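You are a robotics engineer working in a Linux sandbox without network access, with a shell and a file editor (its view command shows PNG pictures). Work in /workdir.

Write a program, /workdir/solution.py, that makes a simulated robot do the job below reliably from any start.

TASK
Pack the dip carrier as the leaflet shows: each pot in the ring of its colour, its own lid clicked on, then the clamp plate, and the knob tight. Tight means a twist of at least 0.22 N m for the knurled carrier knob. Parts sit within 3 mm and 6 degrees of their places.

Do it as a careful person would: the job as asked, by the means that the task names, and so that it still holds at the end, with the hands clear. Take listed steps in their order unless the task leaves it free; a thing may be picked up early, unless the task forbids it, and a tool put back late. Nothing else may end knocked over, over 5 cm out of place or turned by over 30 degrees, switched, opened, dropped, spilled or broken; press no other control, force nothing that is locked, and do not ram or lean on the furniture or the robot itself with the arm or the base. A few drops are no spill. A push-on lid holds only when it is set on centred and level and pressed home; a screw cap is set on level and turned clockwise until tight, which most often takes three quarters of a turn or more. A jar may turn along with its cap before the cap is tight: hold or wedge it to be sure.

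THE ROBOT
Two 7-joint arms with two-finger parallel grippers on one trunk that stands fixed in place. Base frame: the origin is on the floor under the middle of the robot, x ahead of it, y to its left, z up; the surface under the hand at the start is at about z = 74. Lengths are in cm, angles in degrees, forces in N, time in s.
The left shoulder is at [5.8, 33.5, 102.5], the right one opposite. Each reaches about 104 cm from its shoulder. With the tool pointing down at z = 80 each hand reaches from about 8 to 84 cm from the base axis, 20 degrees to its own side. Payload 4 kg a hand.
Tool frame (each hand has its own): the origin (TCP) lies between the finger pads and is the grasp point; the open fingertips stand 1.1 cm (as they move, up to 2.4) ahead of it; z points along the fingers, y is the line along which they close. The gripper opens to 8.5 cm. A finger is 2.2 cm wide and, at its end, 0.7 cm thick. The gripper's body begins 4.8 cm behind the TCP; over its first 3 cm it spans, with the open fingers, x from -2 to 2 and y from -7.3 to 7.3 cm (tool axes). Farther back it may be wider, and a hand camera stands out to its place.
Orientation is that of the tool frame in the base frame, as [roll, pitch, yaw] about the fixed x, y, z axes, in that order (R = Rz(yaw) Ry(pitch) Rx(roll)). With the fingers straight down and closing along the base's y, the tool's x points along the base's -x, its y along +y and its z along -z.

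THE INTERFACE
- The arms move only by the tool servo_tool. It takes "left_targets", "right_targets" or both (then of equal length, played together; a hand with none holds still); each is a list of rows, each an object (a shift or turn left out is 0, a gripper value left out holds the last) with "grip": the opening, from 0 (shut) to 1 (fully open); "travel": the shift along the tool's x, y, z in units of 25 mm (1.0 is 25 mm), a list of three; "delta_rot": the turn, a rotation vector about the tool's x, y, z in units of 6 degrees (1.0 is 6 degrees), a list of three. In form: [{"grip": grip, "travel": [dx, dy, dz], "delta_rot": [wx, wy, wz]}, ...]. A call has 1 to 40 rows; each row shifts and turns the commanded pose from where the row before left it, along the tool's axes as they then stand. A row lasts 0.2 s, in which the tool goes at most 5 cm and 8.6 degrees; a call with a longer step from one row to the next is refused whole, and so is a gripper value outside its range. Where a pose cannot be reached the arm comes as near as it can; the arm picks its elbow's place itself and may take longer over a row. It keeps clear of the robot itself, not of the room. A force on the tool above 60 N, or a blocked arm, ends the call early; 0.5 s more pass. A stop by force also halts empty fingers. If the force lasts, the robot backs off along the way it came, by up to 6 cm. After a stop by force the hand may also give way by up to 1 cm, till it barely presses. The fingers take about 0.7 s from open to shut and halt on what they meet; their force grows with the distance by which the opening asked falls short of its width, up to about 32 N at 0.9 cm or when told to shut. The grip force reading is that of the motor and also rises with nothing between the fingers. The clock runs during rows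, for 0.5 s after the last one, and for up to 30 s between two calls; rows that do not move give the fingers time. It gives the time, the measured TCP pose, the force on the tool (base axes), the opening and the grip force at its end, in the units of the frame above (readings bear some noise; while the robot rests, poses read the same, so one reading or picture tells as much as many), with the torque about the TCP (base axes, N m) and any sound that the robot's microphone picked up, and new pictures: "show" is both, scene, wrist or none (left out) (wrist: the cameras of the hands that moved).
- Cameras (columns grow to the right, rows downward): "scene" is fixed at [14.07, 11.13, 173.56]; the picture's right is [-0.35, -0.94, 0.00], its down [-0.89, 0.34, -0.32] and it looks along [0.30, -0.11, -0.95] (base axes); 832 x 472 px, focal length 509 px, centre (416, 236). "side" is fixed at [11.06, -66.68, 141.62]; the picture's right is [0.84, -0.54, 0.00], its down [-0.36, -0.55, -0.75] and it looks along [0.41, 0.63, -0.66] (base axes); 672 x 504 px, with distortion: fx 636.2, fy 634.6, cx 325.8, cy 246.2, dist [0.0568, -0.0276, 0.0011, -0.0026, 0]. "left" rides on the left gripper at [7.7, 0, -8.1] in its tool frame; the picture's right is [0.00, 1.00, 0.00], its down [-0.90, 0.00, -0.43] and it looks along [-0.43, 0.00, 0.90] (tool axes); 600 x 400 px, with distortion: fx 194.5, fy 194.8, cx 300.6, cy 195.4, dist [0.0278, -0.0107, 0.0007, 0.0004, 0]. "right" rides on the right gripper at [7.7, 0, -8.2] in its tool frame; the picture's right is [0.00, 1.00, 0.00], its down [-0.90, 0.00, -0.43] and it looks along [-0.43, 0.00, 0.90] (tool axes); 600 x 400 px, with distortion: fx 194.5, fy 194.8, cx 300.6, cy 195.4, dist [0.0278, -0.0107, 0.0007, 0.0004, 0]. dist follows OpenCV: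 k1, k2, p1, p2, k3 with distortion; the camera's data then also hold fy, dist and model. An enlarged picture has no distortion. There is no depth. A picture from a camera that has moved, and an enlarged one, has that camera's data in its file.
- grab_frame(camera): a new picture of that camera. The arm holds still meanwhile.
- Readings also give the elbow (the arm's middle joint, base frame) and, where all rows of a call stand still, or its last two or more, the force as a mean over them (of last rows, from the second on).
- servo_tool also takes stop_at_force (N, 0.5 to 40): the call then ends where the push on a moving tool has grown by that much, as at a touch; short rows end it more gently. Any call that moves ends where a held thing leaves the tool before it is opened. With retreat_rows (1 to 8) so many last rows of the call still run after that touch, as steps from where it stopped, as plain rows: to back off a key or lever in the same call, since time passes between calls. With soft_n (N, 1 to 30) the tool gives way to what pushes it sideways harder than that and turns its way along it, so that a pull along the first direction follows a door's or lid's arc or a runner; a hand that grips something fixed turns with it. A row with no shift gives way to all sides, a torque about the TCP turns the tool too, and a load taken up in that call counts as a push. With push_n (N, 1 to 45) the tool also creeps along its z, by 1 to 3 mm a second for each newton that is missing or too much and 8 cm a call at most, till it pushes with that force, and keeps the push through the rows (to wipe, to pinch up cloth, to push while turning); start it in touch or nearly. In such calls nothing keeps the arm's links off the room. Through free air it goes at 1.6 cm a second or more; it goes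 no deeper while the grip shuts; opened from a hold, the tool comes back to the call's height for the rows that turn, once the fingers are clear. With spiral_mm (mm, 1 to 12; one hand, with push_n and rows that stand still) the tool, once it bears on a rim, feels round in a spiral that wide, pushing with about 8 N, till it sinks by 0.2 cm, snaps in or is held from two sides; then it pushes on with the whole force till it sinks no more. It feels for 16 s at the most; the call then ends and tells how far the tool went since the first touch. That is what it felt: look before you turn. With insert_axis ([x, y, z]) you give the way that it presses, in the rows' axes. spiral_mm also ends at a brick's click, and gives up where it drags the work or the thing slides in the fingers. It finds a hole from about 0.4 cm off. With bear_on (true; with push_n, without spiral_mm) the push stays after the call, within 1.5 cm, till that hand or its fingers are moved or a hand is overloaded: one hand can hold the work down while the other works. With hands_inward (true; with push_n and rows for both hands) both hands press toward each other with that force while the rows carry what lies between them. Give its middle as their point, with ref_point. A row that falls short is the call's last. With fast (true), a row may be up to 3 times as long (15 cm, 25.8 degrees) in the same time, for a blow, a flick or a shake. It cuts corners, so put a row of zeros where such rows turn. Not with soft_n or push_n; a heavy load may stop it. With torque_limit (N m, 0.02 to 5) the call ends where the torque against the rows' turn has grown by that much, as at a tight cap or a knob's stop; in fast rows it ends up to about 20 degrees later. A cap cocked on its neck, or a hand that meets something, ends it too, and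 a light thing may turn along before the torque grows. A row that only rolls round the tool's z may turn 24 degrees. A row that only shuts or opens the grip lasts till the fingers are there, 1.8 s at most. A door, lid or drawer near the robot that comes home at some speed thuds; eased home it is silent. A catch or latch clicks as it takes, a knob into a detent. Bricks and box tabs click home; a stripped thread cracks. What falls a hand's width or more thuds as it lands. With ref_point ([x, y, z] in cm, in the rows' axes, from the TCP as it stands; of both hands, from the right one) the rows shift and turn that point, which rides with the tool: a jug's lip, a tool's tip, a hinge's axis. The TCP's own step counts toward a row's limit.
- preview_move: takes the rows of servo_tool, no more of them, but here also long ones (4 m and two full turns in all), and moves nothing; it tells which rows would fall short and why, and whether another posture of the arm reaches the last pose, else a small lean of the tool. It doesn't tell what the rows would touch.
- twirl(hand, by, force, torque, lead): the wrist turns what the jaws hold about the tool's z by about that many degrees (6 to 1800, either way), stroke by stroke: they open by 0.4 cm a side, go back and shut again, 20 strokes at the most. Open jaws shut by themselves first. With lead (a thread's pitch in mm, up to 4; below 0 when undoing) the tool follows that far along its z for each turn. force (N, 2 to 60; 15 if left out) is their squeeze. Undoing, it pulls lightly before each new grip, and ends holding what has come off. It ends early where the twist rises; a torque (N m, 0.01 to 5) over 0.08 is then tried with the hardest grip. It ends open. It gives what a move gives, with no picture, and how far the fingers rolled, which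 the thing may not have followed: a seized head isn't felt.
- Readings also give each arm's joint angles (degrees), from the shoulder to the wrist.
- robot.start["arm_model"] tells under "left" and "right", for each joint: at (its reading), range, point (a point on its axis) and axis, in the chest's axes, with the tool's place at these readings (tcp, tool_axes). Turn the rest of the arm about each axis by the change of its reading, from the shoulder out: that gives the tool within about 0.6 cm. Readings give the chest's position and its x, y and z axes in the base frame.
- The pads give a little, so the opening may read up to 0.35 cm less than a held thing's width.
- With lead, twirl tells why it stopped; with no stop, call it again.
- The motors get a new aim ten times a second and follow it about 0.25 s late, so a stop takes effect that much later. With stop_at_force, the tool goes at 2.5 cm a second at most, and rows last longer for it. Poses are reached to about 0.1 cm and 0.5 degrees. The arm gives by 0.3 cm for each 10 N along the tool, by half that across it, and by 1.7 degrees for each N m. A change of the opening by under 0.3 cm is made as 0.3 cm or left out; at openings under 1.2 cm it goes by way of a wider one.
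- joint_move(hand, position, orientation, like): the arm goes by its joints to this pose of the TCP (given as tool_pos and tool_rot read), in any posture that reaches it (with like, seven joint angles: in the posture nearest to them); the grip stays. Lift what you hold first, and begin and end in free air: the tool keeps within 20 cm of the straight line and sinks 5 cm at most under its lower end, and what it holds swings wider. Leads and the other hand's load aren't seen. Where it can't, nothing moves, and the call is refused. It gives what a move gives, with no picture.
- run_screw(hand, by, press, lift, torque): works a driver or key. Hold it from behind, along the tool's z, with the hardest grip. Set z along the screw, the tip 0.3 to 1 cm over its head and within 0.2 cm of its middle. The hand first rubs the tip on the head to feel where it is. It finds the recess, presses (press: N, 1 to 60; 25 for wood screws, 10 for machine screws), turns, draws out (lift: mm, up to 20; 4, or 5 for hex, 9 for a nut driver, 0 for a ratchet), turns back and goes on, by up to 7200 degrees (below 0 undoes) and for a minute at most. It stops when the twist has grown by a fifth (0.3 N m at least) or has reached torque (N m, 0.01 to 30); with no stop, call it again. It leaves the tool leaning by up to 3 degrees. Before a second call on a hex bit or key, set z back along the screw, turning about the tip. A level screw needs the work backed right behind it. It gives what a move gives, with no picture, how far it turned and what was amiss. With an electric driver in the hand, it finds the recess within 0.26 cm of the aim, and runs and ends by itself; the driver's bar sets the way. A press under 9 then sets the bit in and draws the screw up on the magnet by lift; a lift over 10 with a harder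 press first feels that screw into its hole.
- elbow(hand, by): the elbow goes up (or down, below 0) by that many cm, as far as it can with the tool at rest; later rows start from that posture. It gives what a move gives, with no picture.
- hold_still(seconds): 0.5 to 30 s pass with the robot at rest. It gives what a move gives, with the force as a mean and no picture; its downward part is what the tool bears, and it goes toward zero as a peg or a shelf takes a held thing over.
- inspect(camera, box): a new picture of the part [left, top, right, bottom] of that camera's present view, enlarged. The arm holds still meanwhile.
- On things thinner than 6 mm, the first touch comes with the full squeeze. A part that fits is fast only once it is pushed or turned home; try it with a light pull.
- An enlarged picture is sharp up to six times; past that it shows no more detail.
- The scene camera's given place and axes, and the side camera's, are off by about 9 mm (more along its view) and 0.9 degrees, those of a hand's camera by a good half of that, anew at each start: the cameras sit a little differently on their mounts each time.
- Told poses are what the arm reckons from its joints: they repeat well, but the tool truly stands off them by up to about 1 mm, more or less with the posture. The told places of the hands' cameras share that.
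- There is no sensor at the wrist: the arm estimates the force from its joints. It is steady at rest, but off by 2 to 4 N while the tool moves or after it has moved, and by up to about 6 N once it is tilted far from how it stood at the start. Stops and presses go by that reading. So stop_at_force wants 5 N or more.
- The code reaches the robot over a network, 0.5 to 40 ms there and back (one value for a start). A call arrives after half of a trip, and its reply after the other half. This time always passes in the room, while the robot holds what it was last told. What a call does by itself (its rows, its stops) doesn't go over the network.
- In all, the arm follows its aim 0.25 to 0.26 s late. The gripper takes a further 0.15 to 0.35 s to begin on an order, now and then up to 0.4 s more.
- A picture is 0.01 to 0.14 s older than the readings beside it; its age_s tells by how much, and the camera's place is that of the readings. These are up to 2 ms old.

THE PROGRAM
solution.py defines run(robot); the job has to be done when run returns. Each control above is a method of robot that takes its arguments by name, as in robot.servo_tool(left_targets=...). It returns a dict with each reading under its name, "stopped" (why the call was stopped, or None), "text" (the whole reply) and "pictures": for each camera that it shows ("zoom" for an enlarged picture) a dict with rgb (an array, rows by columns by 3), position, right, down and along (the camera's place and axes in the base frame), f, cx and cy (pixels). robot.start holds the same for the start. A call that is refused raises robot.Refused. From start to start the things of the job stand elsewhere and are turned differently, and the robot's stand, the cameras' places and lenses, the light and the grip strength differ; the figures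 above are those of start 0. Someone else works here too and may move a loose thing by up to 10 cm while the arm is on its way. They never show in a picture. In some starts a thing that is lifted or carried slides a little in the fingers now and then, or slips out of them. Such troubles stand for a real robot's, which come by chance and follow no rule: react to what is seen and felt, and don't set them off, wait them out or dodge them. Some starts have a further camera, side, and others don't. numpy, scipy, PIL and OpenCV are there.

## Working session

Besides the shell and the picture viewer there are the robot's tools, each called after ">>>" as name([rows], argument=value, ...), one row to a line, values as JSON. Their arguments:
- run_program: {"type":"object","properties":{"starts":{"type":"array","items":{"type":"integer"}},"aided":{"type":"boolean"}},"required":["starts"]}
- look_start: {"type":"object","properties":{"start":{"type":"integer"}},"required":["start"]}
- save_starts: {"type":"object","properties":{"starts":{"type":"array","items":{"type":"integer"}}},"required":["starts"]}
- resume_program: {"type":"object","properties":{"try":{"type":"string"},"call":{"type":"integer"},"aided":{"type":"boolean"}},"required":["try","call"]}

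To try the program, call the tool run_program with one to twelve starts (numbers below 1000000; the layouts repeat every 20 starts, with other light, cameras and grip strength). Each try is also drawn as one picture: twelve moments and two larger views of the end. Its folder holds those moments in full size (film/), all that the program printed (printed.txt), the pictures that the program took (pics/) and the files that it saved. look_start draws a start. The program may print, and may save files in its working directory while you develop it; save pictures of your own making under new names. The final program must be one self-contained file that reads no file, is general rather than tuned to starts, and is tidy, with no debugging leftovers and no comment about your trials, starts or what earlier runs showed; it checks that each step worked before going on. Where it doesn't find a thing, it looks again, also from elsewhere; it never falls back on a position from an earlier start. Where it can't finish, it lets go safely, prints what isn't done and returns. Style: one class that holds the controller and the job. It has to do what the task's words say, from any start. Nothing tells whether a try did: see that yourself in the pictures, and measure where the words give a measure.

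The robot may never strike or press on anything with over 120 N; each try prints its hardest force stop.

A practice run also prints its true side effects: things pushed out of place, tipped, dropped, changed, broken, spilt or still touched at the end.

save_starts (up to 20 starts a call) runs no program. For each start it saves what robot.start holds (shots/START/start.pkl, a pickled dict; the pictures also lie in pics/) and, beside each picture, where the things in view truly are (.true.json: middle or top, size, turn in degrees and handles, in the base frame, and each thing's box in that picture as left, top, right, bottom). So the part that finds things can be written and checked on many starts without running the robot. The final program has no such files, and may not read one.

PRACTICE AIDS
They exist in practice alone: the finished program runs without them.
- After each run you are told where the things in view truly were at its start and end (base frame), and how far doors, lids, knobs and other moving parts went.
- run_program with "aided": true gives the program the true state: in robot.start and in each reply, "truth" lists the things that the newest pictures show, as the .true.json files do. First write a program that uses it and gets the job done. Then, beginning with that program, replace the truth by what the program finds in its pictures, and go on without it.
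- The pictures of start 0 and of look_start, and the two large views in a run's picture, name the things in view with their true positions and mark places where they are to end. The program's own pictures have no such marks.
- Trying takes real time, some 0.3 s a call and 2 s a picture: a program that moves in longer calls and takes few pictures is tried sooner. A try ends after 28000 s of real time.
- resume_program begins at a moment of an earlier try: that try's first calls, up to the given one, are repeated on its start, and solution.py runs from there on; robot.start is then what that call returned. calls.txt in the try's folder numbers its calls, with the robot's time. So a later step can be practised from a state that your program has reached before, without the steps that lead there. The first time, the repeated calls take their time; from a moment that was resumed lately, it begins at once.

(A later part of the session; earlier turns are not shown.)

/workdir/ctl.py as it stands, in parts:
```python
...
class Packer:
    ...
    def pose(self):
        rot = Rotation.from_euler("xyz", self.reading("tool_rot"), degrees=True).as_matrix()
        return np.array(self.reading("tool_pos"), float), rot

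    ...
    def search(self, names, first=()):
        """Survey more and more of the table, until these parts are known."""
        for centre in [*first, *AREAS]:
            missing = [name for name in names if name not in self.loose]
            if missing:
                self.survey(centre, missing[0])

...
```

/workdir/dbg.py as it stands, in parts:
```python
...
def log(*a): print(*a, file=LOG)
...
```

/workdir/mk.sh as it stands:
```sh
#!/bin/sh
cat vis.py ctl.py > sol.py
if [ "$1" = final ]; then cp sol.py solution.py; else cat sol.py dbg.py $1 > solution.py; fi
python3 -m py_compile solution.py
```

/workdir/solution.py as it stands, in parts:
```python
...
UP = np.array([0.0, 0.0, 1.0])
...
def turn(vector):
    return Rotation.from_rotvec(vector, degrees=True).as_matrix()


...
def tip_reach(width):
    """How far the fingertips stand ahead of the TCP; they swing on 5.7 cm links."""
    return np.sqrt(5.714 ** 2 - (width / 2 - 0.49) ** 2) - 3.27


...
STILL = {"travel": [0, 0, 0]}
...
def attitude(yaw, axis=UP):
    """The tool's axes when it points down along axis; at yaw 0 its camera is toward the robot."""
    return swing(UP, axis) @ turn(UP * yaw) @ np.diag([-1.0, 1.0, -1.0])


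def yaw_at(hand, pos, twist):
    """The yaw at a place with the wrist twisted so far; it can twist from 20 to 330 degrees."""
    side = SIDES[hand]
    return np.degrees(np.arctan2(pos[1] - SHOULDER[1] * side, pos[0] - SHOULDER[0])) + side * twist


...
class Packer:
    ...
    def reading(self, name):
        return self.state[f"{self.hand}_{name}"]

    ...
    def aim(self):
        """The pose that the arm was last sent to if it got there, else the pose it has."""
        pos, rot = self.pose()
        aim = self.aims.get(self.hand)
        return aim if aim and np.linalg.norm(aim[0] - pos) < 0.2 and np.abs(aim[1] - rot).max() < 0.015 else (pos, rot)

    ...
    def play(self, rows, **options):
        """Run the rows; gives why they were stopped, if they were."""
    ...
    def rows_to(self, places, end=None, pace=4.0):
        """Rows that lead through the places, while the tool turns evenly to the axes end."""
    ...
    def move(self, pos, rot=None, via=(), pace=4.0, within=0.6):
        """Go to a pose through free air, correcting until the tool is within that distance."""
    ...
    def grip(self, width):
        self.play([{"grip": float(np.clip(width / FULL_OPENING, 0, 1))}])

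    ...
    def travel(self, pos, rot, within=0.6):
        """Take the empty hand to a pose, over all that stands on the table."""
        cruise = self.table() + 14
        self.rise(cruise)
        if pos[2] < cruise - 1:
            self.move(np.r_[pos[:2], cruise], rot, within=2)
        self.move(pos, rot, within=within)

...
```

>>> run_program(starts=[70001,70003,70005,70006,70008,70010,70011,70014,70017,70019])

```text
start 70001: the program ran to its end; ended at 789 s after 439 calls; force stops 0; side effects: none; picture: runs/027_start70001/film.png
truly, at the start (base frame, cm): slate dip carrier middle [52.6, 1.1, 78.5], turned -91.0 degrees; red dip pot middle [37.0, -14.6, 76.6], turned -132.0 degrees; yellow dip pot middle [52.9, 19.0, 76.8], turned 86.0 degrees; green dip pot middle [41.8, 19.0, 76.8], turned 90.0 degrees; blue dip pot middle [60.8, -36.2, 76.8], turned 48.0 degrees; white dip pot middle [43.4, 28.2, 76.8], turned -46.0 degrees; clamp plate middle [61.6, -18.5, 75.6], turned 90.0 degrees; red dip lid middle [59.8, 19.0, 75.3], turned 90.0 degrees; yellow dip lid middle [50.0, -17.0, 75.3], turned 90.0 degrees; green dip lid middle [59.7, 31.7, 75.3], turned 8.0 degrees; blue dip lid middle [50.8, 28.0, 75.3], turned 90.0 degrees; white dip lid middle [39.1, -28.6, 75.3], turned 168.0 degrees; knurled carrier knob middle [47.3, -34.7, 76.0], turned 67.0 degrees; dip lid board middle [52.8, -24.0, 74.4], turned -90.0 degrees; dip pot board middle [52.8, 26.0, 74.4], turned -90.0 degrees; dip carrier leaflet middle [84.4, 2.1, 87.3], turned -79.0 degrees
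truly, at the end (base frame, cm): slate dip carrier middle [52.6, 1.1, 78.5], turned -92.0 degrees; red dip pot middle [45.9, 1.2, 77.6], turned -165.0 degrees; yellow dip pot middle [50.3, -5.3, 77.6], turned 64.0 degrees; green dip pot middle [58.0, -3.2, 77.6], turned 59.0 degrees; blue dip pot middle [58.2, 4.8, 77.6], turned -15.0 degrees; white dip pot middle [50.7, 7.6, 77.6], turned -51.0 degrees; clamp plate middle [52.6, 1.1, 80.7], turned 111.0 degrees; red dip lid middle [45.9, 1.2, 79.3], turned 25.0 degrees; yellow dip lid middle [50.3, -5.3, 79.4], turned 102.0 degrees; green dip lid middle [58.0, -3.2, 79.3], turned -38.0 degrees; blue dip lid middle [58.2, 4.8, 79.3], turned 68.0 degrees; white dip lid middle [50.7, 7.6, 79.3], turned 166.0 degrees; knurled carrier knob middle [52.6, 1.1, 82.8], turned 9.0 degrees; dip pot board middle [52.8, 26.0, 74.4], turned -90.0 degrees; dip lid board middle [52.8, -24.0, 74.4], turned -90.0 degrees
the carrier is packed

start 70003: the program ran to its end; ended at 793 s after 438 calls; force stops 0; side effects: none; picture: runs/027_start70003/film.png
truly, at the start (base frame, cm): slate dip carrier middle [42.8, 1.0, 78.5], turned -90.0 degrees; red dip pot middle [28.9, -13.3, 76.8], turned 11.0 degrees; yellow dip pot middle [42.7, 15.4, 76.8], turned 85.0 degrees; green dip pot middle [31.8, 19.0, 76.8], turned 90.0 degrees; blue dip pot middle [32.8, -35.1, 76.8], turned 124.0 degrees; white dip pot middle [31.8, 26.1, 76.8], turned -61.0 degrees; clamp plate middle [51.6, -18.5, 75.6], turned 90.0 degrees; red dip lid middle [52.3, 18.3, 75.3], turned 57.0 degrees; yellow dip lid middle [40.0, -17.0, 75.3], turned 90.0 degrees; green dip lid middle [49.8, 28.0, 75.3], turned 90.0 degrees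; blue dip lid middle [40.8, 28.0, 75.3], turned 90.0 degrees; white dip lid middle [24.0, -21.4, 74.5], turned -176.0 degrees; knurled carrier knob middle [53.1, -27.4, 76.0], turned 175.0 degrees; dip pot board middle [42.8, 26.0, 74.4], turned -90.0 degrees; dip lid board middle [42.8, -24.0, 74.4], turned -90.0 degrees; dip carrier leaflet middle [71.3, -2.8, 87.3], turned -85.0 degrees
truly, at the end (base frame, cm): slate dip carrier middle [42.8, 1.0, 78.5], turned -90.0 degrees; red dip pot middle [36.1, 0.9, 77.6], turned 18.0 degrees; yellow dip pot middle [40.7, -5.3, 77.6], turned 63.0 degrees; green dip pot middle [48.4, -3.0, 77.6], turned 67.0 degrees; blue dip pot middle [48.3, 5.0, 77.6], turned -180.0 degrees; white dip pot middle [40.8, 7.5, 77.6], turned -122.0 degrees; clamp plate middle [42.9, 1.0, 80.7], turned 115.0 degrees; red dip lid middle [36.1, 0.9, 79.3], turned -3.0 degrees; yellow dip lid middle [40.7, -5.3, 79.3], turned 102.0 degrees; green dip lid middle [48.4, -3.0, 79.3], turned 163.0 degrees; blue dip lid middle [48.3, 5.0, 79.3], turned 65.0 degrees; white dip lid middle [40.8, 7.5, 79.3], turned -40.0 degrees; knurled carrier knob middle [42.8, 1.0, 82.8], turned 138.0 degrees; dip pot board middle [42.8, 26.0, 74.4], turned -90.0 degrees; dip lid board middle [42.8, -24.0, 74.4], turned -90.0 degrees; tea towel middle [71.7, 51.9, 76.2], its own corners [[73.0, 65.5, 74.1], [65.9, 51.3, 74.1], [79.4, 40.5, 74.1], [74.0, 48.9, 79.4]], 19% lying open
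the carrier is packed

start 70005: the program ran to its end; ended at 734 s after 394 calls; force stops 0; side effects: none; picture: runs/027_start70005/film.png
truly, at the start (base frame, cm): slate dip carrier middle [45.5, 1.0, 78.5], turned -89.0 degrees; red dip pot middle [28.8, -16.4, 76.8], turned -144.0 degrees; yellow dip pot middle [42.1, 18.5, 76.8], turned -90.0 degrees; green dip pot middle [32.1, 22.7, 76.8], turned 166.0 degrees; blue dip pot middle [37.9, -33.0, 76.8], turned 4.0 degrees; white dip pot middle [30.8, 32.0, 76.8], turned -106.0 degrees; clamp plate middle [51.9, -18.3, 75.6], turned 90.0 degrees; red dip lid middle [49.8, 20.0, 75.3], turned 91.0 degrees; yellow dip lid middle [38.4, -14.0, 75.3], turned 1.0 degrees; green dip lid middle [50.3, 32.0, 75.3], turned 28.0 degrees; blue dip lid middle [40.8, 28.0, 75.3], turned -168.0 degrees; white dip lid middle [52.9, -41.9, 74.5], turned 69.0 degrees; knurled carrier knob middle [53.1, -29.4, 76.0], turned 175.0 degrees; dip pot board middle [42.6, 26.8, 74.4], turned -89.0 degrees; dip lid board middle [43.1, -23.8, 74.4], turned -90.0 degrees; dip carrier leaflet middle [73.6, 1.0, 87.3], turned -84.0 degrees
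truly, at the end (base frame, cm): slate dip carrier middle [45.5, 1.0, 78.5], turned -89.0 degrees; red dip pot middle [38.8, 0.7, 77.6], turned -135.0 degrees; yellow dip pot middle [43.6, -5.5, 77.6], turned -114.0 degrees; green dip pot middle [51.2, -3.0, 77.6], turned 131.0 degrees; blue dip pot middle [51.0, 5.0, 77.6], turned -53.0 degrees; white dip pot middle [43.4, 7.4, 77.6], turned -123.0 degrees; clamp plate middle [45.6, 1.0, 80.7], turned 112.0 degrees; red dip lid middle [38.8, 0.7, 79.4], turned 33.0 degrees; yellow dip lid middle [43.6, -5.5, 79.3], turned 13.0 degrees; green dip lid middle [51.2, -3.0, 79.3], turned 99.0 degrees; blue dip lid middle [51.0, 5.0, 79.4], turned 169.0 degrees; white dip lid middle [43.4, 7.4, 79.3], turned 157.0 degrees; knurled carrier knob middle [45.5, 1.0, 82.8], turned 134.0 degrees; dip pot board middle [42.6, 26.8, 74.4], turned -89.0 degrees; dip lid board middle [43.1, -23.8, 74.4], turned -90.0 degrees; tea towel middle [71.7, 51.9, 76.2], its own corners [[73.0, 65.5, 74.1], [65.9, 51.3, 74.1], [79.4, 40.5, 74.1], [73.9, 48.9, 79.4]], 19% lying open
the carrier is packed

start 70006: the program ran to its end; ended at 746 s after 402 calls; force stops 0; side effects: none; picture: runs/027_start70006/film.png
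truly, at the start (base frame, cm): slate dip carrier middle [45.9, -3.6, 78.5], turned -92.0 degrees; red dip pot middle [31.6, -20.0, 76.5], turned -78.0 degrees; yellow dip pot middle [45.6, 15.5, 76.8], turned 92.0 degrees; green dip pot middle [36.6, 15.1, 76.8], turned 92.0 degrees; blue dip pot middle [51.3, -33.0, 76.8], turned -179.0 degrees; white dip pot middle [36.2, 24.1, 76.8], turned 92.0 degrees; clamp plate middle [56.6, -23.5, 75.6], turned 90.0 degrees; red dip lid middle [54.6, 15.9, 75.3], turned 92.0 degrees; yellow dip lid middle [61.5, -34.3, 75.3], turned -89.0 degrees; green dip lid middle [54.2, 24.9, 75.3], turned 92.0 degrees; blue dip lid middle [43.3, 23.6, 75.3], turned -160.0 degrees; white dip lid middle [43.6, -34.7, 75.3], turned -87.0 degrees; knurled carrier knob middle [56.8, -40.4, 76.0], turned -1.0 degrees; dip pot board middle [47.3, 22.6, 74.4], turned -88.0 degrees; dip carrier leaflet middle [76.8, 1.4, 87.3], turned -85.0 degrees; dip lid board middle [47.8, -29.0, 74.4], turned -90.0 degrees
truly, at the end (base frame, cm): slate dip carrier middle [45.9, -3.6, 78.5], turned -92.0 degrees; red dip pot middle [39.1, -3.5, 77.6], turned -112.0 degrees; yellow dip pot middle [43.7, -10.0, 77.6], turned 68.0 degrees; green dip pot middle [51.3, -7.9, 77.6], turned 69.0 degrees; blue dip pot middle [51.6, 0.1, 77.6], turned 115.0 degrees; white dip pot middle [44.1, 2.9, 77.6], turned 94.0 degrees; clamp plate middle [45.9, -3.6, 80.7], turned 115.0 degrees; red dip lid middle [39.1, -3.5, 79.4], turned 64.0 degrees; yellow dip lid middle [43.7, -10.0, 79.4], turned -50.0 degrees; green dip lid middle [51.3, -7.9, 79.4], turned 102.0 degrees; blue dip lid middle [51.5, 0.1, 79.4], turned 172.0 degrees; white dip lid middle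 [44.1, 2.9, 79.4], turned -85.0 degrees; knurled carrier knob middle [45.9, -3.6, 82.8], turned 49.0 degrees; dip lid board middle [47.8, -29.0, 74.4], turned -90.0 degrees; dip pot board middle [47.3, 22.6, 74.4], turned -88.0 degrees
the carrier is packed

start 70008: the program ran to its end; ended at 772 s after 421 calls; force stops 0; side effects: none; picture: runs/027_start70008/film.png
truly, at the start (base frame, cm): slate dip carrier middle [42.0, 6.1, 78.5], turned -90.0 degrees; red dip pot middle [27.2, -9.3, 76.6], turned 125.0 degrees; yellow dip pot middle [42.7, 22.4, 76.8], turned -64.0 degrees; green dip pot middle [32.4, 23.5, 76.8], turned 90.0 degrees; blue dip pot middle [24.0, -26.6, 76.0], turned 96.0 degrees; white dip pot middle [32.3, 32.5, 76.8], turned 90.0 degrees; clamp plate middle [52.0, -13.7, 75.6], turned 89.0 degrees; red dip lid middle [51.7, 22.0, 75.3], turned -15.0 degrees; yellow dip lid middle [40.7, -10.3, 75.3], turned -104.0 degrees; green dip lid middle [50.6, 35.9, 75.3], turned -13.0 degrees; blue dip lid middle [41.3, 32.5, 75.3], turned 90.0 degrees; white dip lid middle [43.9, -26.9, 75.3], turned -154.0 degrees; knurled carrier knob middle [51.1, -29.6, 76.0], turned 124.0 degrees; dip pot board middle [43.3, 30.5, 74.4], turned -90.0 degrees; dip lid board middle [43.1, -19.1, 74.4], turned -91.0 degrees; dip carrier leaflet middle [71.7, -3.4, 87.3], turned -88.0 degrees
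truly, at the end (base frame, cm): slate dip carrier middle [42.0, 6.1, 78.5], turned -90.0 degrees; red dip pot middle [35.3, 6.1, 77.6], turned -74.0 degrees; yellow dip pot middle [39.8, -0.3, 77.6], turned -92.0 degrees; green dip pot middle [47.6, 2.1, 77.6], turned 32.0 degrees; blue dip pot middle [47.5, 10.0, 77.6], turned 85.0 degrees; white dip pot middle [40.1, 12.6, 77.6], turned 61.0 degrees; clamp plate middle [42.1, 6.1, 80.7], turned 113.0 degrees; red dip lid middle [35.3, 6.1, 79.3], turned -81.0 degrees; yellow dip lid middle [39.8, -0.3, 79.3], turned -100.0 degrees; green dip lid middle [47.5, 2.1, 79.3], turned -60.0 degrees; blue dip lid middle [47.5, 10.0, 79.4], turned 61.0 degrees; white dip lid middle [40.1, 12.6, 79.3], turned -158.0 degrees; knurled carrier knob middle [42.0, 6.1, 82.8], turned 76.0 degrees; dip pot board middle [43.3, 30.5, 74.4], turned -90.0 degrees; dip lid board middle [43.1, -19.1, 74.4], turned -91.0 degrees; tea towel middle [71.7, 56.9, 76.2], its own corners [[73.0, 70.5, 74.1], [65.9, 56.3, 74.1], [79.4, 45.5, 74.1], [74.0, 53.9, 79.4]], 19% lying open
the carrier is packed

start 70010: the program ran to its end; ended at 750 s after 416 calls; force stops 0; side effects: none; picture: runs/027_start70010/film.png
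truly, at the start (base frame, cm): slate dip carrier middle [52.8, 1.0, 78.5], turned -90.0 degrees; red dip pot middle [39.0, -17.5, 76.8], turned -8.0 degrees; yellow dip pot middle [48.1, 17.0, 76.8], turned 87.0 degrees; green dip pot middle [41.8, 19.0, 76.8], turned 90.0 degrees; blue dip pot middle [35.4, -25.4, 76.0], turned -3.0 degrees; white dip pot middle [41.3, 30.6, 76.8], turned -108.0 degrees; clamp plate middle [61.6, -18.5, 75.6], turned 90.0 degrees; red dip lid middle [61.3, 16.3, 75.3], turned 178.0 degrees; yellow dip lid middle [50.0, -17.0, 75.3], turned 90.0 degrees; green dip lid middle [59.8, 28.0, 75.3], turned 90.0 degrees; blue dip lid middle [50.8, 28.0, 75.3], turned 90.0 degrees; white dip lid middle [51.5, -33.2, 75.3], turned 111.0 degrees; knurled carrier knob middle [43.3, -32.5, 76.0], turned 40.0 degrees; dip lid board middle [52.8, -24.0, 74.4], turned -90.0 degrees; dip pot board middle [52.8, 26.0, 74.4], turned -90.0 degrees; dip carrier leaflet middle [82.5, -10.3, 87.3], turned -97.0 degrees
truly, at the end (base frame, cm): slate dip carrier middle [52.8, 1.0, 78.5], turned -90.0 degrees; red dip pot middle [46.1, 1.0, 77.6], turned 7.0 degrees; yellow dip pot middle [50.8, -5.4, 77.6], turned 103.0 degrees; green dip pot middle [58.4, -3.0, 77.6], turned 59.0 degrees; blue dip pot middle [58.3, 4.9, 77.6], turned -24.0 degrees; white dip pot middle [50.8, 7.5, 77.6], turned -74.0 degrees; clamp plate middle [52.9, 1.0, 80.7], turned 115.0 degrees; red dip lid middle [46.1, 1.0, 79.4], turned 156.0 degrees; yellow dip lid middle [50.8, -5.4, 79.3], turned 102.0 degrees; green dip lid middle [58.4, -3.0, 79.3], turned 91.0 degrees; blue dip lid middle [58.3, 4.9, 79.4], turned 75.0 degrees; white dip lid middle [50.8, 7.5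, 79.3], turned 118.0 degrees; knurled carrier knob middle [52.8, 1.0, 82.8], turned -8.0 degrees; dip pot board middle [52.8, 26.0, 74.4], turned -90.0 degrees; dip lid board middle [52.8, -24.0, 74.4], turned -90.0 degrees
the carrier is packed

start 70011: the program ran to its end; ended at 755 s after 407 calls; force stops 0; side effects: none; picture: runs/027_start70011/film.png
truly, at the start (base frame, cm): slate dip carrier middle [54.2, 5.9, 78.5], turned -91.0 degrees; red dip pot middle [39.0, -10.6, 76.8], turned -25.0 degrees; yellow dip pot middle [52.7, 21.7, 76.8], turned -104.0 degrees; green dip pot middle [41.8, 24.0, 76.8], turned 90.0 degrees; blue dip pot middle [62.9, -31.5, 76.8], turned 19.0 degrees; white dip pot middle [43.4, 31.1, 76.8], turned 109.0 degrees; clamp plate middle [61.8, -14.5, 75.6], turned 90.0 degrees; red dip lid middle [60.1, 21.5, 75.3], turned -177.0 degrees; yellow dip lid middle [51.0, -11.0, 75.3], turned -25.0 degrees; green dip lid middle [60.2, 31.6, 75.3], turned 76.0 degrees; blue dip lid middle [51.8, 36.3, 75.3], turned -53.0 degrees; white dip lid middle [42.0, -28.5, 75.3], turned 66.0 degrees; knurled carrier knob middle [41.6, -20.0, 76.0], turned 81.0 degrees; dip lid board middle [52.9, -19.9, 74.4], turned -90.0 degrees; dip pot board middle [52.8, 31.0, 74.4], turned -90.0 degrees
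truly, at the end (base frame, cm): slate dip carrier middle [54.2, 5.9, 78.5], turned -91.0 degrees; red dip pot middle [47.4, 6.1, 77.6], turned -16.0 degrees; yellow dip pot middle [52.0, -0.4, 77.6], turned -115.0 degrees; green dip pot middle [59.6, 1.8, 77.6], turned 44.0 degrees; blue dip pot middle [59.8, 9.7, 77.6], turned -47.0 degrees; white dip pot middle [52.3, 12.4, 77.6], turned 88.0 degrees; clamp plate middle [54.2, 6.0, 80.7], turned 110.0 degrees; red dip lid middle [47.4, 6.1, 79.3], turned 162.0 degrees; yellow dip lid middle [52.0, -0.4, 79.4], turned -15.0 degrees; green dip lid middle [59.6, 1.8, 79.3], turned 29.0 degrees; blue dip lid middle [59.8, 9.7, 79.3], turned -79.0 degrees; white dip lid middle [52.3, 12.4, 79.3], turned 130.0 degrees; knurled carrier knob middle [54.2, 5.9, 82.8], turned 10.0 degrees; dip pot board middle [52.8, 31.0, 74.4], turned -90.0 degrees; dip lid board middle [52.9, -19.9, 74.4], turned -90.0 degrees
the carrier is packed

start 70014: the program ran to its end; ended at 783 s after 434 calls; force stops 0; side effects: none; picture: runs/027_start70014/film.png
truly, at the start (base frame, cm): slate dip carrier middle [54.2, 5.6, 78.5], turned -89.0 degrees; red dip pot middle [69.0, -24.3, 76.5], turned 163.0 degrees; yellow dip pot middle [50.7, 24.4, 76.8], turned 128.0 degrees; green dip pot middle [43.7, 23.1, 76.8], turned 88.0 degrees; blue dip pot middle [51.8, -28.1, 76.8], turned -14.0 degrees; white dip pot middle [41.1, 30.0, 76.8], turned 159.0 degrees; clamp plate middle [61.6, -13.5, 75.6], turned 90.0 degrees; red dip lid middle [59.1, 23.7, 75.3], turned 90.0 degrees; yellow dip lid middle [50.0, -12.0, 75.3], turned 90.0 degrees; green dip lid middle [59.2, 32.7, 75.3], turned 90.0 degrees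; blue dip lid middle [50.2, 32.8, 75.3], turned 90.0 degrees; white dip lid middle [43.3, -29.0, 75.3], turned -105.0 degrees; knurled carrier knob middle [64.0, -32.7, 75.5], turned 16.0 degrees; dip pot board middle [52.1, 30.8, 74.4], turned -90.0 degrees; dip lid board middle [52.8, -19.0, 74.4], turned -90.0 degrees
truly, at the end (base frame, cm): slate dip carrier middle [54.2, 5.6, 78.5], turned -89.0 degrees; red dip pot middle [47.5, 5.5, 77.6], turned -175.0 degrees; yellow dip pot middle [52.3, -0.9, 77.6], turned 115.0 degrees; green dip pot middle [59.8, 1.7, 77.6], turned 49.0 degrees; blue dip pot middle [59.7, 9.6, 77.6], turned -84.0 degrees; white dip pot middle [52.1, 12.1, 77.6], turned 138.0 degrees; clamp plate middle [54.2, 5.6, 80.7], turned 109.0 degrees; red dip lid middle [47.5, 5.5, 79.3], turned 25.0 degrees; yellow dip lid middle [52.3, -0.8, 79.3], turned 99.0 degrees; green dip lid middle [59.8, 1.7, 79.4], turned 47.0 degrees; blue dip lid middle [59.7, 9.6, 79.3], turned 55.0 degrees; white dip lid middle [52.1, 12.1, 79.4], turned -103.0 degrees; knurled carrier knob middle [54.2, 5.6, 82.8], turned -23.0 degrees; dip pot board middle [52.1, 30.8, 74.4], turned -90.0 degrees; dip lid board middle [52.8, -19.0, 74.4], turned -90.0 degrees
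white pot: it slipped out of the fingers
the carrier is packed

start 70017: the program ran to its end; ended at 755 s after 410 calls; force stops 0; side effects: none; picture: runs/027_start70017/film.png
truly, at the start (base frame, cm): slate dip carrier middle [47.8, -4.0, 78.5], turned -90.0 degrees; red dip pot middle [31.7, -23.4, 76.5], turned -27.0 degrees; yellow dip pot middle [44.4, 14.1, 76.8], turned -125.0 degrees; green dip pot middle [36.2, 13.9, 76.8], turned 89.0 degrees; blue dip pot middle [48.5, -34.8, 76.8], turned 36.0 degrees; white dip pot middle [36.3, 22.9, 76.8], turned 89.0 degrees; clamp plate middle [56.8, -24.5, 75.6], turned 88.0 degrees; red dip lid middle [54.2, 13.6, 75.3], turned 89.0 degrees; yellow dip lid middle [45.2, -22.6, 75.3], turned 88.0 degrees; green dip lid middle [54.3, 22.6, 75.3], turned 89.0 degrees; blue dip lid middle [46.4, 24.3, 75.3], turned 58.0 degrees; white dip lid middle [52.2, -42.6, 75.3], turned -5.0 degrees; knurled carrier knob middle [38.6, -39.5, 76.0], turned -73.0 degrees; dip lid board middle [47.8, -29.7, 74.4], turned -92.0 degrees; dip pot board middle [47.3, 20.7, 74.4], turned -91.0 degrees; dip carrier leaflet middle [78.0, -8.1, 87.3], turned -96.0 degrees
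truly, at the end (base frame, cm): slate dip carrier middle [47.8, -4.0, 78.5], turned -90.0 degrees; red dip pot middle [41.1, -4.1, 77.6], turned -50.0 degrees; yellow dip pot middle [45.8, -10.4, 77.6], turned -146.0 degrees; green dip pot middle [53.4, -8.0, 77.6], turned 69.0 degrees; blue dip pot middle [53.4, 0.0, 77.6], turned -19.0 degrees; white dip pot middle [45.8, 2.5, 77.6], turned 76.0 degrees; clamp plate middle [47.9, -4.0, 80.7], turned 114.0 degrees; red dip lid middle [41.1, -4.1, 79.3], turned 65.0 degrees; yellow dip lid middle [45.8, -10.4, 79.4], turned 99.0 degrees; green dip lid middle [53.4, -8.0, 79.3], turned 79.0 degrees; blue dip lid middle [53.4, 0.0, 79.3], turned 38.0 degrees; white dip lid middle [45.8, 2.5, 79.3], turned 17.0 degrees; knurled carrier knob middle [47.8, -4.0, 82.8], turned -125.0 degrees; dip lid board middle [47.8, -29.7, 74.4], turned -92.0 degrees; dip pot board middle [47.3, 20.7, 74.4], turned -91.0 degrees
the carrier is packed

start 70019: the program ran to its end; ended at 791 s after 426 calls; force stops 0; side effects: none; picture: runs/027_start70019/film.png
truly, at the start (base frame, cm): slate dip carrier middle [52.8, -9.0, 78.5], turned -90.0 degrees; red dip pot middle [37.6, -27.0, 76.8], turned -179.0 degrees; yellow dip pot middle [50.5, 9.8, 76.8], turned 89.0 degrees; green dip pot middle [42.5, 12.8, 76.8], turned 94.0 degrees; blue dip pot middle [43.1, -38.3, 76.8], turned -171.0 degrees; white dip pot middle [41.7, 19.0, 76.8], turned 89.0 degrees; clamp plate middle [57.9, -28.3, 75.6], turned 94.0 degrees; red dip lid middle [62.2, 10.4, 75.3], turned 154.0 degrees; yellow dip lid middle [46.6, -25.9, 75.3], turned 73.0 degrees; green dip lid middle [58.4, 20.0, 75.3], turned 111.0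 degrees; blue dip lid middle [50.7, 18.8, 75.3], turned 89.0 degrees; white dip lid middle [50.3, -41.7, 75.3], turned -168.0 degrees; knurled carrier knob middle [57.4, -38.6, 76.0], turned -180.0 degrees; dip lid board middle [49.5, -34.4, 74.4], turned -86.0 degrees; dip pot board middle [52.6, 16.8, 74.4], turned -91.0 degrees; dip carrier leaflet middle [82.2, 0.6, 87.3], turned -95.0 degrees
truly, at the end (base frame, cm): slate dip carrier middle [52.8, -9.0, 78.5], turned -90.0 degrees; red dip pot middle [46.1, -9.0, 77.6], turned -159.0 degrees; yellow dip pot middle [50.8, -15.4, 77.6], turned 70.0 degrees; green dip pot middle [58.3, -12.9, 77.6], turned 58.0 degrees; blue dip pot middle [58.3, -5.0, 77.6], turned 135.0 degrees; white dip pot middle [50.8, -2.5, 77.6], turned 78.0 degrees; clamp plate middle [52.7, -9.0, 80.7], turned 116.0 degrees; red dip lid middle [46.1, -9.0, 79.3], turned 100.0 degrees; yellow dip lid middle [50.8, -15.4, 79.3], turned 97.0 degrees; green dip lid middle [58.3, -12.9, 79.4], turned -167.0 degrees; blue dip lid middle [58.3, -5.0, 79.3], turned 76.0 degrees; white dip lid middle [50.8, -2.5, 79.3], turned -147.0 degrees; knurled carrier knob middle [52.8, -9.0, 82.8], turned 118.0 degrees; dip lid board middle [49.5, -34.4, 74.4], turned -86.0 degrees; dip pot board middle [52.6, 16.8, 74.4], turned -91.0 degrees
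the carrier is packed
```

```bash
cd /workdir; cp solution.py final_v1.py; for r in 027_start70006 026_start302; do echo $r; tail -75 runs/$r/calls.txt | awk '{printf "%s:%s%s ", $1, $2, ($4=="inspect"?"i":"")}'; echo; done
cat > k3.py <<'E'
def MAIN(p):
    def truth(cam='scene'):
        return {t['name']:t for t in p.robot.r.grab_frame(camera=cam)['truth']}
    T=truth(); k=T['knurled carrier knob']; print(k['centre'],k['yaw'])
    p.hand='right'
    pos=np.array(k['centre'])+UP*(1.25+tip_reach(3.4)-1.7)
    mid=yaw_at('right',pos,175)
    p.travel(pos+UP*5,attitude(mid+50)); p.grip(4.6); p.move(pos,pace=1.0,within=.15)
    def rep(s):
        print(s, p.reading('tool_rot')[2], 'Mz', p.reading('moment')[2], 'ff', p.reading('finger_force'), 'knob', truth('right').get('knurled carrier knob',{}).get('yaw'), p.sounds); p.sounds=''
    def rot(d): p.play(p.rows_to([pos], turn(UP*d)@p.aim()[1])+[STILL]*2)
    rep('open')
    for i in range(9):
        p.grip(0); rot(-6 if i<6 else -20); rep('held'); p.grip(4.6); rep('   open')
E
./mk.sh k3.py
```

```text
027_start70006
328:563.6 329:565.2 330:571.9 331:573.6 332:580.9 333:582.2 334:583.8 335:590.5 336:591.9 337:600.0 338:601.3 339:603.3 340:610.1 341:611.2 342:617.3 343:618.7 344:619.8 345:626.5 346:627.9 347:634.8 348:636.1 349:637.7 350:644.4 351:646.1 352:655.4 353:656.7 354:657.9 355:664.6 356:666.2 357:672.8 358:674.1 359:675.2 360:682.0 361:683.1 362:688.8 363:690.1 364:691.7 365:693.0 366:694.2 367:695.5 368:696.8 369:698.0 370:700.1 371:701.2 372:702.6 373:703.9 374:705.0 375:709.6 376:710.9 377:712.7 378:714.1 379:715.6 380:717.7 381:719.1 382:719.9 383:721.2 384:722.4 385:723.7 386:725.3 387:726.2 388:727.5 389:728.8 390:730.2 391:731.3 392:732.1 393:733.4 394:734.6 395:735.9 396:737.7 397:738.5 398:739.9 399:741.0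 400:742.8 401:742.8i 402:746.0 
026_start302
341:595.0 342:596.1 343:597.8 344:598.9 345:600.3 346:601.2 347:603.9 348:605.1 349:607.0 350:608.3 351:609.5 352:611.6 353:613.4 354:615.0 355:616.3 356:617.4 357:622.0 358:623.1 359:629.6 360:631.0 361:632.5 362:639.2 363:640.4 364:642.4 365:648.5 366:649.9 367:651.2 368:657.9 369:659.8 370:667.1 371:668.4 372:669.5 373:676.3 374:678.1 375:684.3 376:685.6 377:686.9 378:693.6 379:695.5 380:701.6 381:703.0 382:704.1 383:710.8 384:712.5 385:714.8 386:716.1 387:717.2 388:719.1 389:721.0 390:722.9 391:724.2 392:725.4 393:727.5 394:729.3 395:730.9 396:732.2 397:733.7 398:735.8 399:737.0 400:737.9 401:739.3 402:740.4 403:741.9 404:743.2 405:744.2 406:745.6 407:746.7 408:748.2 409:749.8 410:750.8 411:752.1 412:753.2 413:755.0 414:755.0i 415:758.4 
```

>>> resume_program(try="027_start70006", call=402, aided=true)

```text
start 70006: the program ran to its end; ended at 791 s after 50 calls; force stops 0; side effects: none; picture: runs/028_start70006/film.png
truly, at the start (base frame, cm): slate dip carrier middle [45.9, -3.6, 78.5], turned -92.0 degrees; red dip pot middle [31.6, -20.0, 76.5], turned -78.0 degrees; yellow dip pot middle [45.6, 15.5, 76.8], turned 92.0 degrees; green dip pot middle [36.6, 15.1, 76.8], turned 92.0 degrees; blue dip pot middle [51.3, -33.0, 76.8], turned -179.0 degrees; white dip pot middle [36.2, 24.1, 76.8], turned 92.0 degrees; clamp plate middle [56.6, -23.5, 75.6], turned 90.0 degrees; red dip lid middle [54.6, 15.9, 75.3], turned 92.0 degrees; yellow dip lid middle [61.5, -34.3, 75.3], turned -89.0 degrees; green dip lid middle [54.2, 24.9, 75.3], turned 92.0 degrees; blue dip lid middle [43.3, 23.6, 75.3], turned -160.0 degrees; white dip lid middle [43.6, -34.7, 75.3], turned -87.0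 degrees; knurled carrier knob middle [56.8, -40.4, 76.0], turned -1.0 degrees; dip pot board middle [47.3, 22.6, 74.4], turned -88.0 degrees; dip carrier leaflet middle [76.8, 1.4, 87.3], turned -85.0 degrees; dip lid board middle [47.8, -29.0, 74.4], turned -90.0 degrees
truly, at the end (base frame, cm): slate dip carrier middle [45.9, -3.6, 78.5], turned -92.0 degrees; red dip pot middle [39.1, -3.5, 77.6], turned -112.0 degrees; yellow dip pot middle [43.7, -10.0, 77.6], turned 68.0 degrees; green dip pot middle [51.3, -7.8, 77.6], turned 69.0 degrees; blue dip pot middle [51.6, 0.1, 77.6], turned 115.0 degrees; white dip pot middle [44.1, 2.9, 77.6], turned 94.0 degrees; clamp plate middle [45.9, -3.6, 80.7], turned 115.0 degrees; red dip lid middle [39.1, -3.5, 79.4], turned 64.0 degrees; yellow dip lid middle [43.7, -10.0, 79.4], turned -50.0 degrees; green dip lid middle [51.3, -7.8, 79.4], turned 102.0 degrees; blue dip lid middle [51.5, 0.1, 79.4], turned 172.0 degrees; white dip lid middle [44.1, 2.9, 79.4], turned -85.0 degrees; knurled carrier knob middle [45.9, -3.6, 82.8], turned 49.0 degrees; dip lid board middle [47.8, -29.0, 74.4], turned -90.0 degrees; dip pot board middle [47.3, 22.6, 74.4], turned -88.0 degrees; dip carrier leaflet middle [76.8, 1.4, 87.3], turned -85.0 degrees
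[45.9, -3.6, 82.8] 49.0
open 91.5 Mz -0.13 ff 0.0 knob 49.0 
held 86.6 Mz 0.28 ff 30.3 knob 49.0 
   open 86.6 Mz -0.18 ff 0.1 knob 49.0 
held 80.1 Mz 0.42 ff 29.4 knob 49.0 
   open 79.6 Mz -0.2 ff 0.0 knob 49.0 
held 74.0 Mz 0.13 ff 29.4 knob 49.0 
   open 73.5 Mz -0.04 ff 0.1 knob 49.0 
held 67.8 Mz 0.03 ff 29.7 knob 49.0 
   open 67.8 Mz 0.04 ff 0.0 knob 49.0 
held 62.4 Mz 0.45 ff 29.8 knob 49.0 
   open 62.4 Mz -0.09 ff 0.1 knob 49.0 
held 56.5 Mz 0.27 ff 29.2 knob 49.0 
   open 55.5 Mz 0.0 ff 0.0 knob 49.0 
held 36.0 Mz 0.24 ff 29.2 knob 49.0 
   open 35.5 Mz -0.01 ff 0.0 knob 49.0 
held 16.2 Mz 0.12 ff 29.8 knob 49.0 
   open 15.6 Mz -0.06 ff 0.0 knob 49.0 
held -3.7 Mz 0.21 ff 29.4 knob 49.0 
   open -4.4 Mz -0.12 ff 0.0 knob 49.0 
twists pops 0 0 calls 30 pics 0 sim 790.8 real 93
```

>>> resume_program(try="026_start302", call=415, aided=true)

```text
start 302: the program ran to its end; ended at 802 s after 50 calls; force stops 0; side effects: none; picture: runs/029_start302/film.png
truly, at the start (base frame, cm): slate dip carrier middle [51.7, 1.4, 78.5], turned -91.0 degrees; red dip pot middle [38.9, -18.3, 76.8], turned -91.0 degrees; yellow dip pot middle [48.9, 16.7, 76.8], turned -104.0 degrees; green dip pot middle [41.8, 19.0, 76.8], turned 90.0 degrees; blue dip pot middle [48.4, -25.0, 76.8], turned -89.0 degrees; white dip pot middle [42.2, 31.5, 76.8], turned -133.0 degrees; clamp plate middle [61.6, -18.3, 75.6], turned 92.0 degrees; red dip lid middle [62.2, 17.1, 75.3], turned -73.0 degrees; yellow dip lid middle [49.9, -17.2, 75.3], turned 92.0 degrees; green dip lid middle [59.8, 30.1, 75.3], turned 69.0 degrees; blue dip lid middle [51.0, 31.4, 75.3], turned -158.0 degrees; white dip lid middle [49.6, -35.0, 75.3], turned -16.0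 degrees; knurled carrier knob middle [35.0, -28.7, 75.2], turned 167.0 degrees; dip lid board middle [53.0, -24.1, 74.4], turned -88.0 degrees; dip pot board middle [52.8, 26.0, 74.4], turned -90.0 degrees
truly, at the end (base frame, cm): slate dip carrier middle [51.7, 1.4, 78.5], turned -91.0 degrees; red dip pot middle [45.0, 1.5, 77.6], turned -74.0 degrees; yellow dip pot middle [49.4, -4.9, 77.6], turned -100.0 degrees; green dip pot middle [57.2, -2.8, 77.6], turned 58.0 degrees; blue dip pot middle [57.4, 5.2, 77.6], turned -105.0 degrees; white dip pot middle [49.8, 8.0, 77.6], turned -101.0 degrees; clamp plate middle [51.6, 1.4, 80.7], turned 113.0 degrees; red dip lid middle [45.0, 1.5, 79.4], turned -139.0 degrees; yellow dip lid middle [49.4, -4.9, 79.4], turned 106.0 degrees; green dip lid middle [57.2, -2.8, 79.4], turned 20.0 degrees; blue dip lid middle [57.4, 5.2, 79.4], turned 173.0 degrees; white dip lid middle [49.8, 8.0, 79.4], turned -7.0 degrees; knurled carrier knob middle [51.7, 1.4, 82.8], turned -166.0 degrees; dip pot board middle [52.8, 26.0, 74.4], turned -90.0 degrees; dip lid board middle [53.0, -24.1, 74.4], turned -88.0 degrees; dip carrier leaflet middle [83.0, 3.2, 87.3], turned -94.0 degrees
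[51.7, 1.4, 82.8] -166.0
open 92.5 Mz 0.19 ff 0.2 knob -166.0 
held 87.3 Mz 0.58 ff 28.3 knob -166.0 
   open 86.3 Mz 0.23 ff 0.0 knob -166.0 
held 81.2 Mz 0.53 ff 28.5 knob -166.0 
   open 80.2 Mz 0.11 ff 0.1 knob -166.0 
held 75.2 Mz 0.52 ff 29.6 knob -166.0 
   open 74.2 Mz 0.2 ff 0.0 knob -166.0 
held 68.8 Mz 0.13 ff 29.3 knob -166.0 
   open 68.3 Mz 0.02 ff 0.0 knob -166.0 
held 62.6 Mz 0.26 ff 28.1 knob -166.0 
   open 62.6 Mz 0.1 ff 0.0 knob -166.0 
held 57.2 Mz 0.63 ff 27.9 knob -166.0 
   open 56.2 Mz 0.06 ff 0.1 knob -166.0 
held 36.8 Mz 0.17 ff 28.6 knob -166.0 
   open 36.3 Mz 0.09 ff 0.0 knob -166.0 
held 17.0 Mz 0.51 ff 28.8 knob -166.0 
   open 16.4 Mz -0.07 ff 0.0 knob -166.0 
held -3.1 Mz 0.58 ff 28.9 knob -166.0 
   open -3.6 Mz 0.12 ff 0.0 knob -166.0 
twists pops 0 0 calls 30 pics 0 sim 801.9 real 72
```

```bash
cd /workdir; for r in 027_start70006 026_start302 023_start206 026_start313; do echo $r; tail -112 runs/$r/calls.txt | awk '{d=$2-p; p=$2; if(NR>1) printf "%s%.1f ", ($4=="inspect"?"I":""), d}'; echo; done
python3 - <<'E'
import glob,re,numpy as np
for d in sorted(glob.glob('runs/019_*')+glob.glob('runs/023_*')):
    L=open(d+'/log.txt').read()
    if '> tighten' not in L: continue
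    pre,post=L.split('> tighten')[:2]
    last=[l for l in pre.split('\n') if l.strip().startswith('#')][-2]
    z0=float(re.search(r't \S+ \[\S+ \S+ (\S+)\]',last).group(1))
    tot=0; out=[]; y0=None
    for l in post.split('\n'):
        m=re.search(r't \S+ \[.*?\] \[\S+ \S+ (\S+)\]',l)
        if m:
            y=float(m.group(1))
            if 'g0.00' in l: y0=y
            elif 'g0.5' in l and y0 is not None: tot+=(y0-y)%360; y0=None
        if 'STROKE' in l and 'True' in l: out.append(int(tot))
    print(d[5:].ljust(13),z0,out[:6],'pops',L[L.rfind('STROKE'):].split('\n')[0].count('pop'))
E
cat > k4.py <<'E'
def MAIN(p):
    p.hand='right'
    pos=p.pose()[0]; pos[2]-=0.03
    def rep(s):
        T={t['name']:t for t in p.robot.r.grab_frame(camera='right')['truth']}
        k=T['knurled carrier knob']
        print(s,'knob',k['yaw'],k['centre'][2],k['foot_top_z'],'plate',T['clamp plate']['centre'][2],T['clamp plate']['foot_top_z'],T['clamp plate']['tilt'],'lids',[(t['centre'][2],*t['foot_top_z']) for n,t in sorted(T.items()) if n.endswith('dip lid')],p.sounds); p.sounds=''
    def rot(d): p.play(p.rows_to([pos], turn(UP*d)@p.aim()[1])+[STILL]*2)
    rep('start')
    for i in range(7): rot(-20); rep('-20')
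    for i in range(7): rot(22); rep('+22')
E
./mk.sh k4.py
```

```text
027_start70006
I0.0 2.5 5.9 1.7 1.8 I0.0 3.0 1.1 I0.1 1.4 2.3 0.7 I0.0 1.2 2.4 1.6 3.0 4.9 I0.1 1.1 2.6 1.1 1.3 1.7 8.9 1.3 1.6 6.7 1.2 1.6 6.9 1.4 1.1 6.7 1.2 6.1 1.3 1.6 6.7 1.7 7.3 1.3 1.6 6.7 1.4 8.1 1.3 2.0 6.8 1.1 6.1 1.4 1.1 6.7 1.4 6.9 1.3 1.6 6.7 1.7 9.3 1.3 1.2 6.7 1.6 6.6 1.3 1.1 6.8 1.1 5.7 1.3 1.6 1.3 1.2 1.3 1.3 1.2 2.1 1.1 1.4 1.3 1.1 4.6 1.3 1.8 1.4 1.5 2.1 1.4 0.8 1.3 1.2 1.3 1.6 0.9 1.3 1.3 1.4 1.1 0.8 1.3 1.2 1.3 1.8 0.8 1.4 1.1 1.8 I0.0 3.2 
026_start302
I0.0 1.4 2.4 0.7 I0.0 1.2 2.4 1.6 3.2 4.5 I0.0 1.2 1.1 2.5 1.3 1.3 1.7 6.5 1.3 1.6 6.7 1.2 1.1 6.1 1.3 1.6 6.7 1.7 6.9 1.3 1.6 6.7 1.1 6.2 1.3 1.6 6.7 1.1 1.7 1.1 1.4 0.9 2.7 1.2 1.9 1.3 1.2 2.1 1.8 1.6 1.3 1.1 4.6 1.1 6.5 1.4 1.5 6.7 1.2 2.0 6.1 1.4 1.3 6.7 1.9 7.3 1.3 1.1 6.8 1.8 6.2 1.3 1.3 6.7 1.9 6.1 1.4 1.1 6.7 1.7 2.3 1.3 1.1 1.9 1.9 1.9 1.3 1.2 2.1 1.8 1.6 1.3 1.5 2.1 1.2 0.9 1.4 1.1 1.5 1.3 1.0 1.4 1.1 1.5 1.6 1.0 1.3 1.1 1.8 I0.0 3.4 
023_start206
2.4 1.2 4.1 1.2 1.1 1.8 1.1 1.2 1.1 1.1 3.8 1.2 1.7 I0.0 3.1 1.1 I0.1 1.4 2.3 0.7 I0.1 1.2 2.3 1.4 2.9 5.0 I0.0 1.2 1.1 2.6 1.5 1.4 1.6 7.7 1.4 1.3 6.7 1.2 1.6 6.2 1.3 1.1 6.8 1.1 6.2 1.3 1.1 6.8 1.3 6.9 1.4 1.5 6.8 1.6 6.1 1.4 1.5 6.8 1.1 1.9 6.5 1.3 1.2 6.7 1.6 6.6 1.3 1.2 6.7 1.1 8.6 1.3 1.1 6.8 1.8 8.9 1.4 1.1 6.8 1.6 6.1 1.4 1.1 6.8 1.6 4.8 1.4 1.1 1.7 1.2 0.8 1.4 1.3 1.3 1.2 1.0 1.4 1.1 1.6 1.6 1.2 1.3 1.1 1.8 1.3 1.2 1.3 1.1 1.8 I0.0 3.1 
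026_start313
1.1 4.2 1.1 3.7 1.5 1.8 I0.0 3.8 1.1 I0.0 1.4 2.3 0.7 I0.0 1.3 2.3 1.8 3.0 4.9 I0.0 1.4 2.3 1.1 1.3 1.9 6.1 1.3 1.1 6.7 1.7 6.9 1.3 1.5 6.7 1.9 7.7 2.0 1.9 6.7 1.7 6.9 2.0 2.4 6.7 1.6 6.1 1.3 1.1 6.8 1.6 6.9 1.3 1.6 6.7 1.3 6.5 1.3 1.1 6.7 1.7 6.9 1.3 1.1 6.7 1.7 6.1 1.3 1.3 6.8 1.1 8.2 1.3 1.1 6.8 1.3 2.5 1.3 1.1 2.1 1.8 1.0 1.4 1.1 1.5 1.6 0.9 1.3 0.9 1.3 1.9 0.8 1.3 1.2 1.3 1.6 0.8 1.3 1.3 1.3 1.3 0.8 1.3 1.1 1.4 1.6 0.8 1.3 1.1 1.8 I0.0 3.3 
019_start120  85.47 [2281, 2298, 2353, 2366, 2382, 2394] pops 5
019_start121  85.51 [927, 2186, 2217, 2242, 2273, 2285] pops 8
019_start122  85.45 [1237, 2187, 2215, 2239, 2261, 2274] pops 3
019_start123  85.5 [2215, 2270, 2284, 2310, 2322] pops 3
019_start124  85.4 [2236, 2249, 2270, 2302] pops 0
019_start125  85.56 [2267, 2293, 2320, 2334, 2362, 2391] pops 3
019_start126  85.57 [712, 1711, 2254, 2274, 2299, 2314] pops 1
019_start137  84.94 [2571, 2583, 2596, 2610] pops 3
019_start17   85.48 [2187, 2212, 2238, 2263] pops 3
019_start3    85.55 [2246, 2264, 2284, 2297, 2318, 2332] pops 5
019_start6    85.43 [2223, 2238, 2252, 2265, 2278, 2291] pops 4
023_start201  85.48 [399, 2239, 2252, 2265, 2288, 2300] pops 3
023_start203  85.41 [2302, 2321, 2345, 2360, 2390] pops 3
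023_start205  85.4 [46, 2216, 2240, 2268, 2281, 2298] pops 3
023_start206  85.51 [2276, 2289, 2308, 2330, 2351] pops 3
023_start208  85.35 [2234, 2257, 2270, 2286, 2310, 2323] pops 4
023_start210  85.51 [2236, 2250, 2266, 2293, 2307, 2325] pops 3
023_start211  85.51 [2229, 2253, 2279, 2308, 2363, 2433] pops 24
023_start214  85.4 [189, 1625, 2213, 2227, 2242, 2256] pops 3
023_start217  85.47 [2241, 2303, 2327, 2390, 2417, 2447] pops 1
023_start219  85.42 [2222, 2247, 2262, 2280, 2300, 2324] pops 0
```

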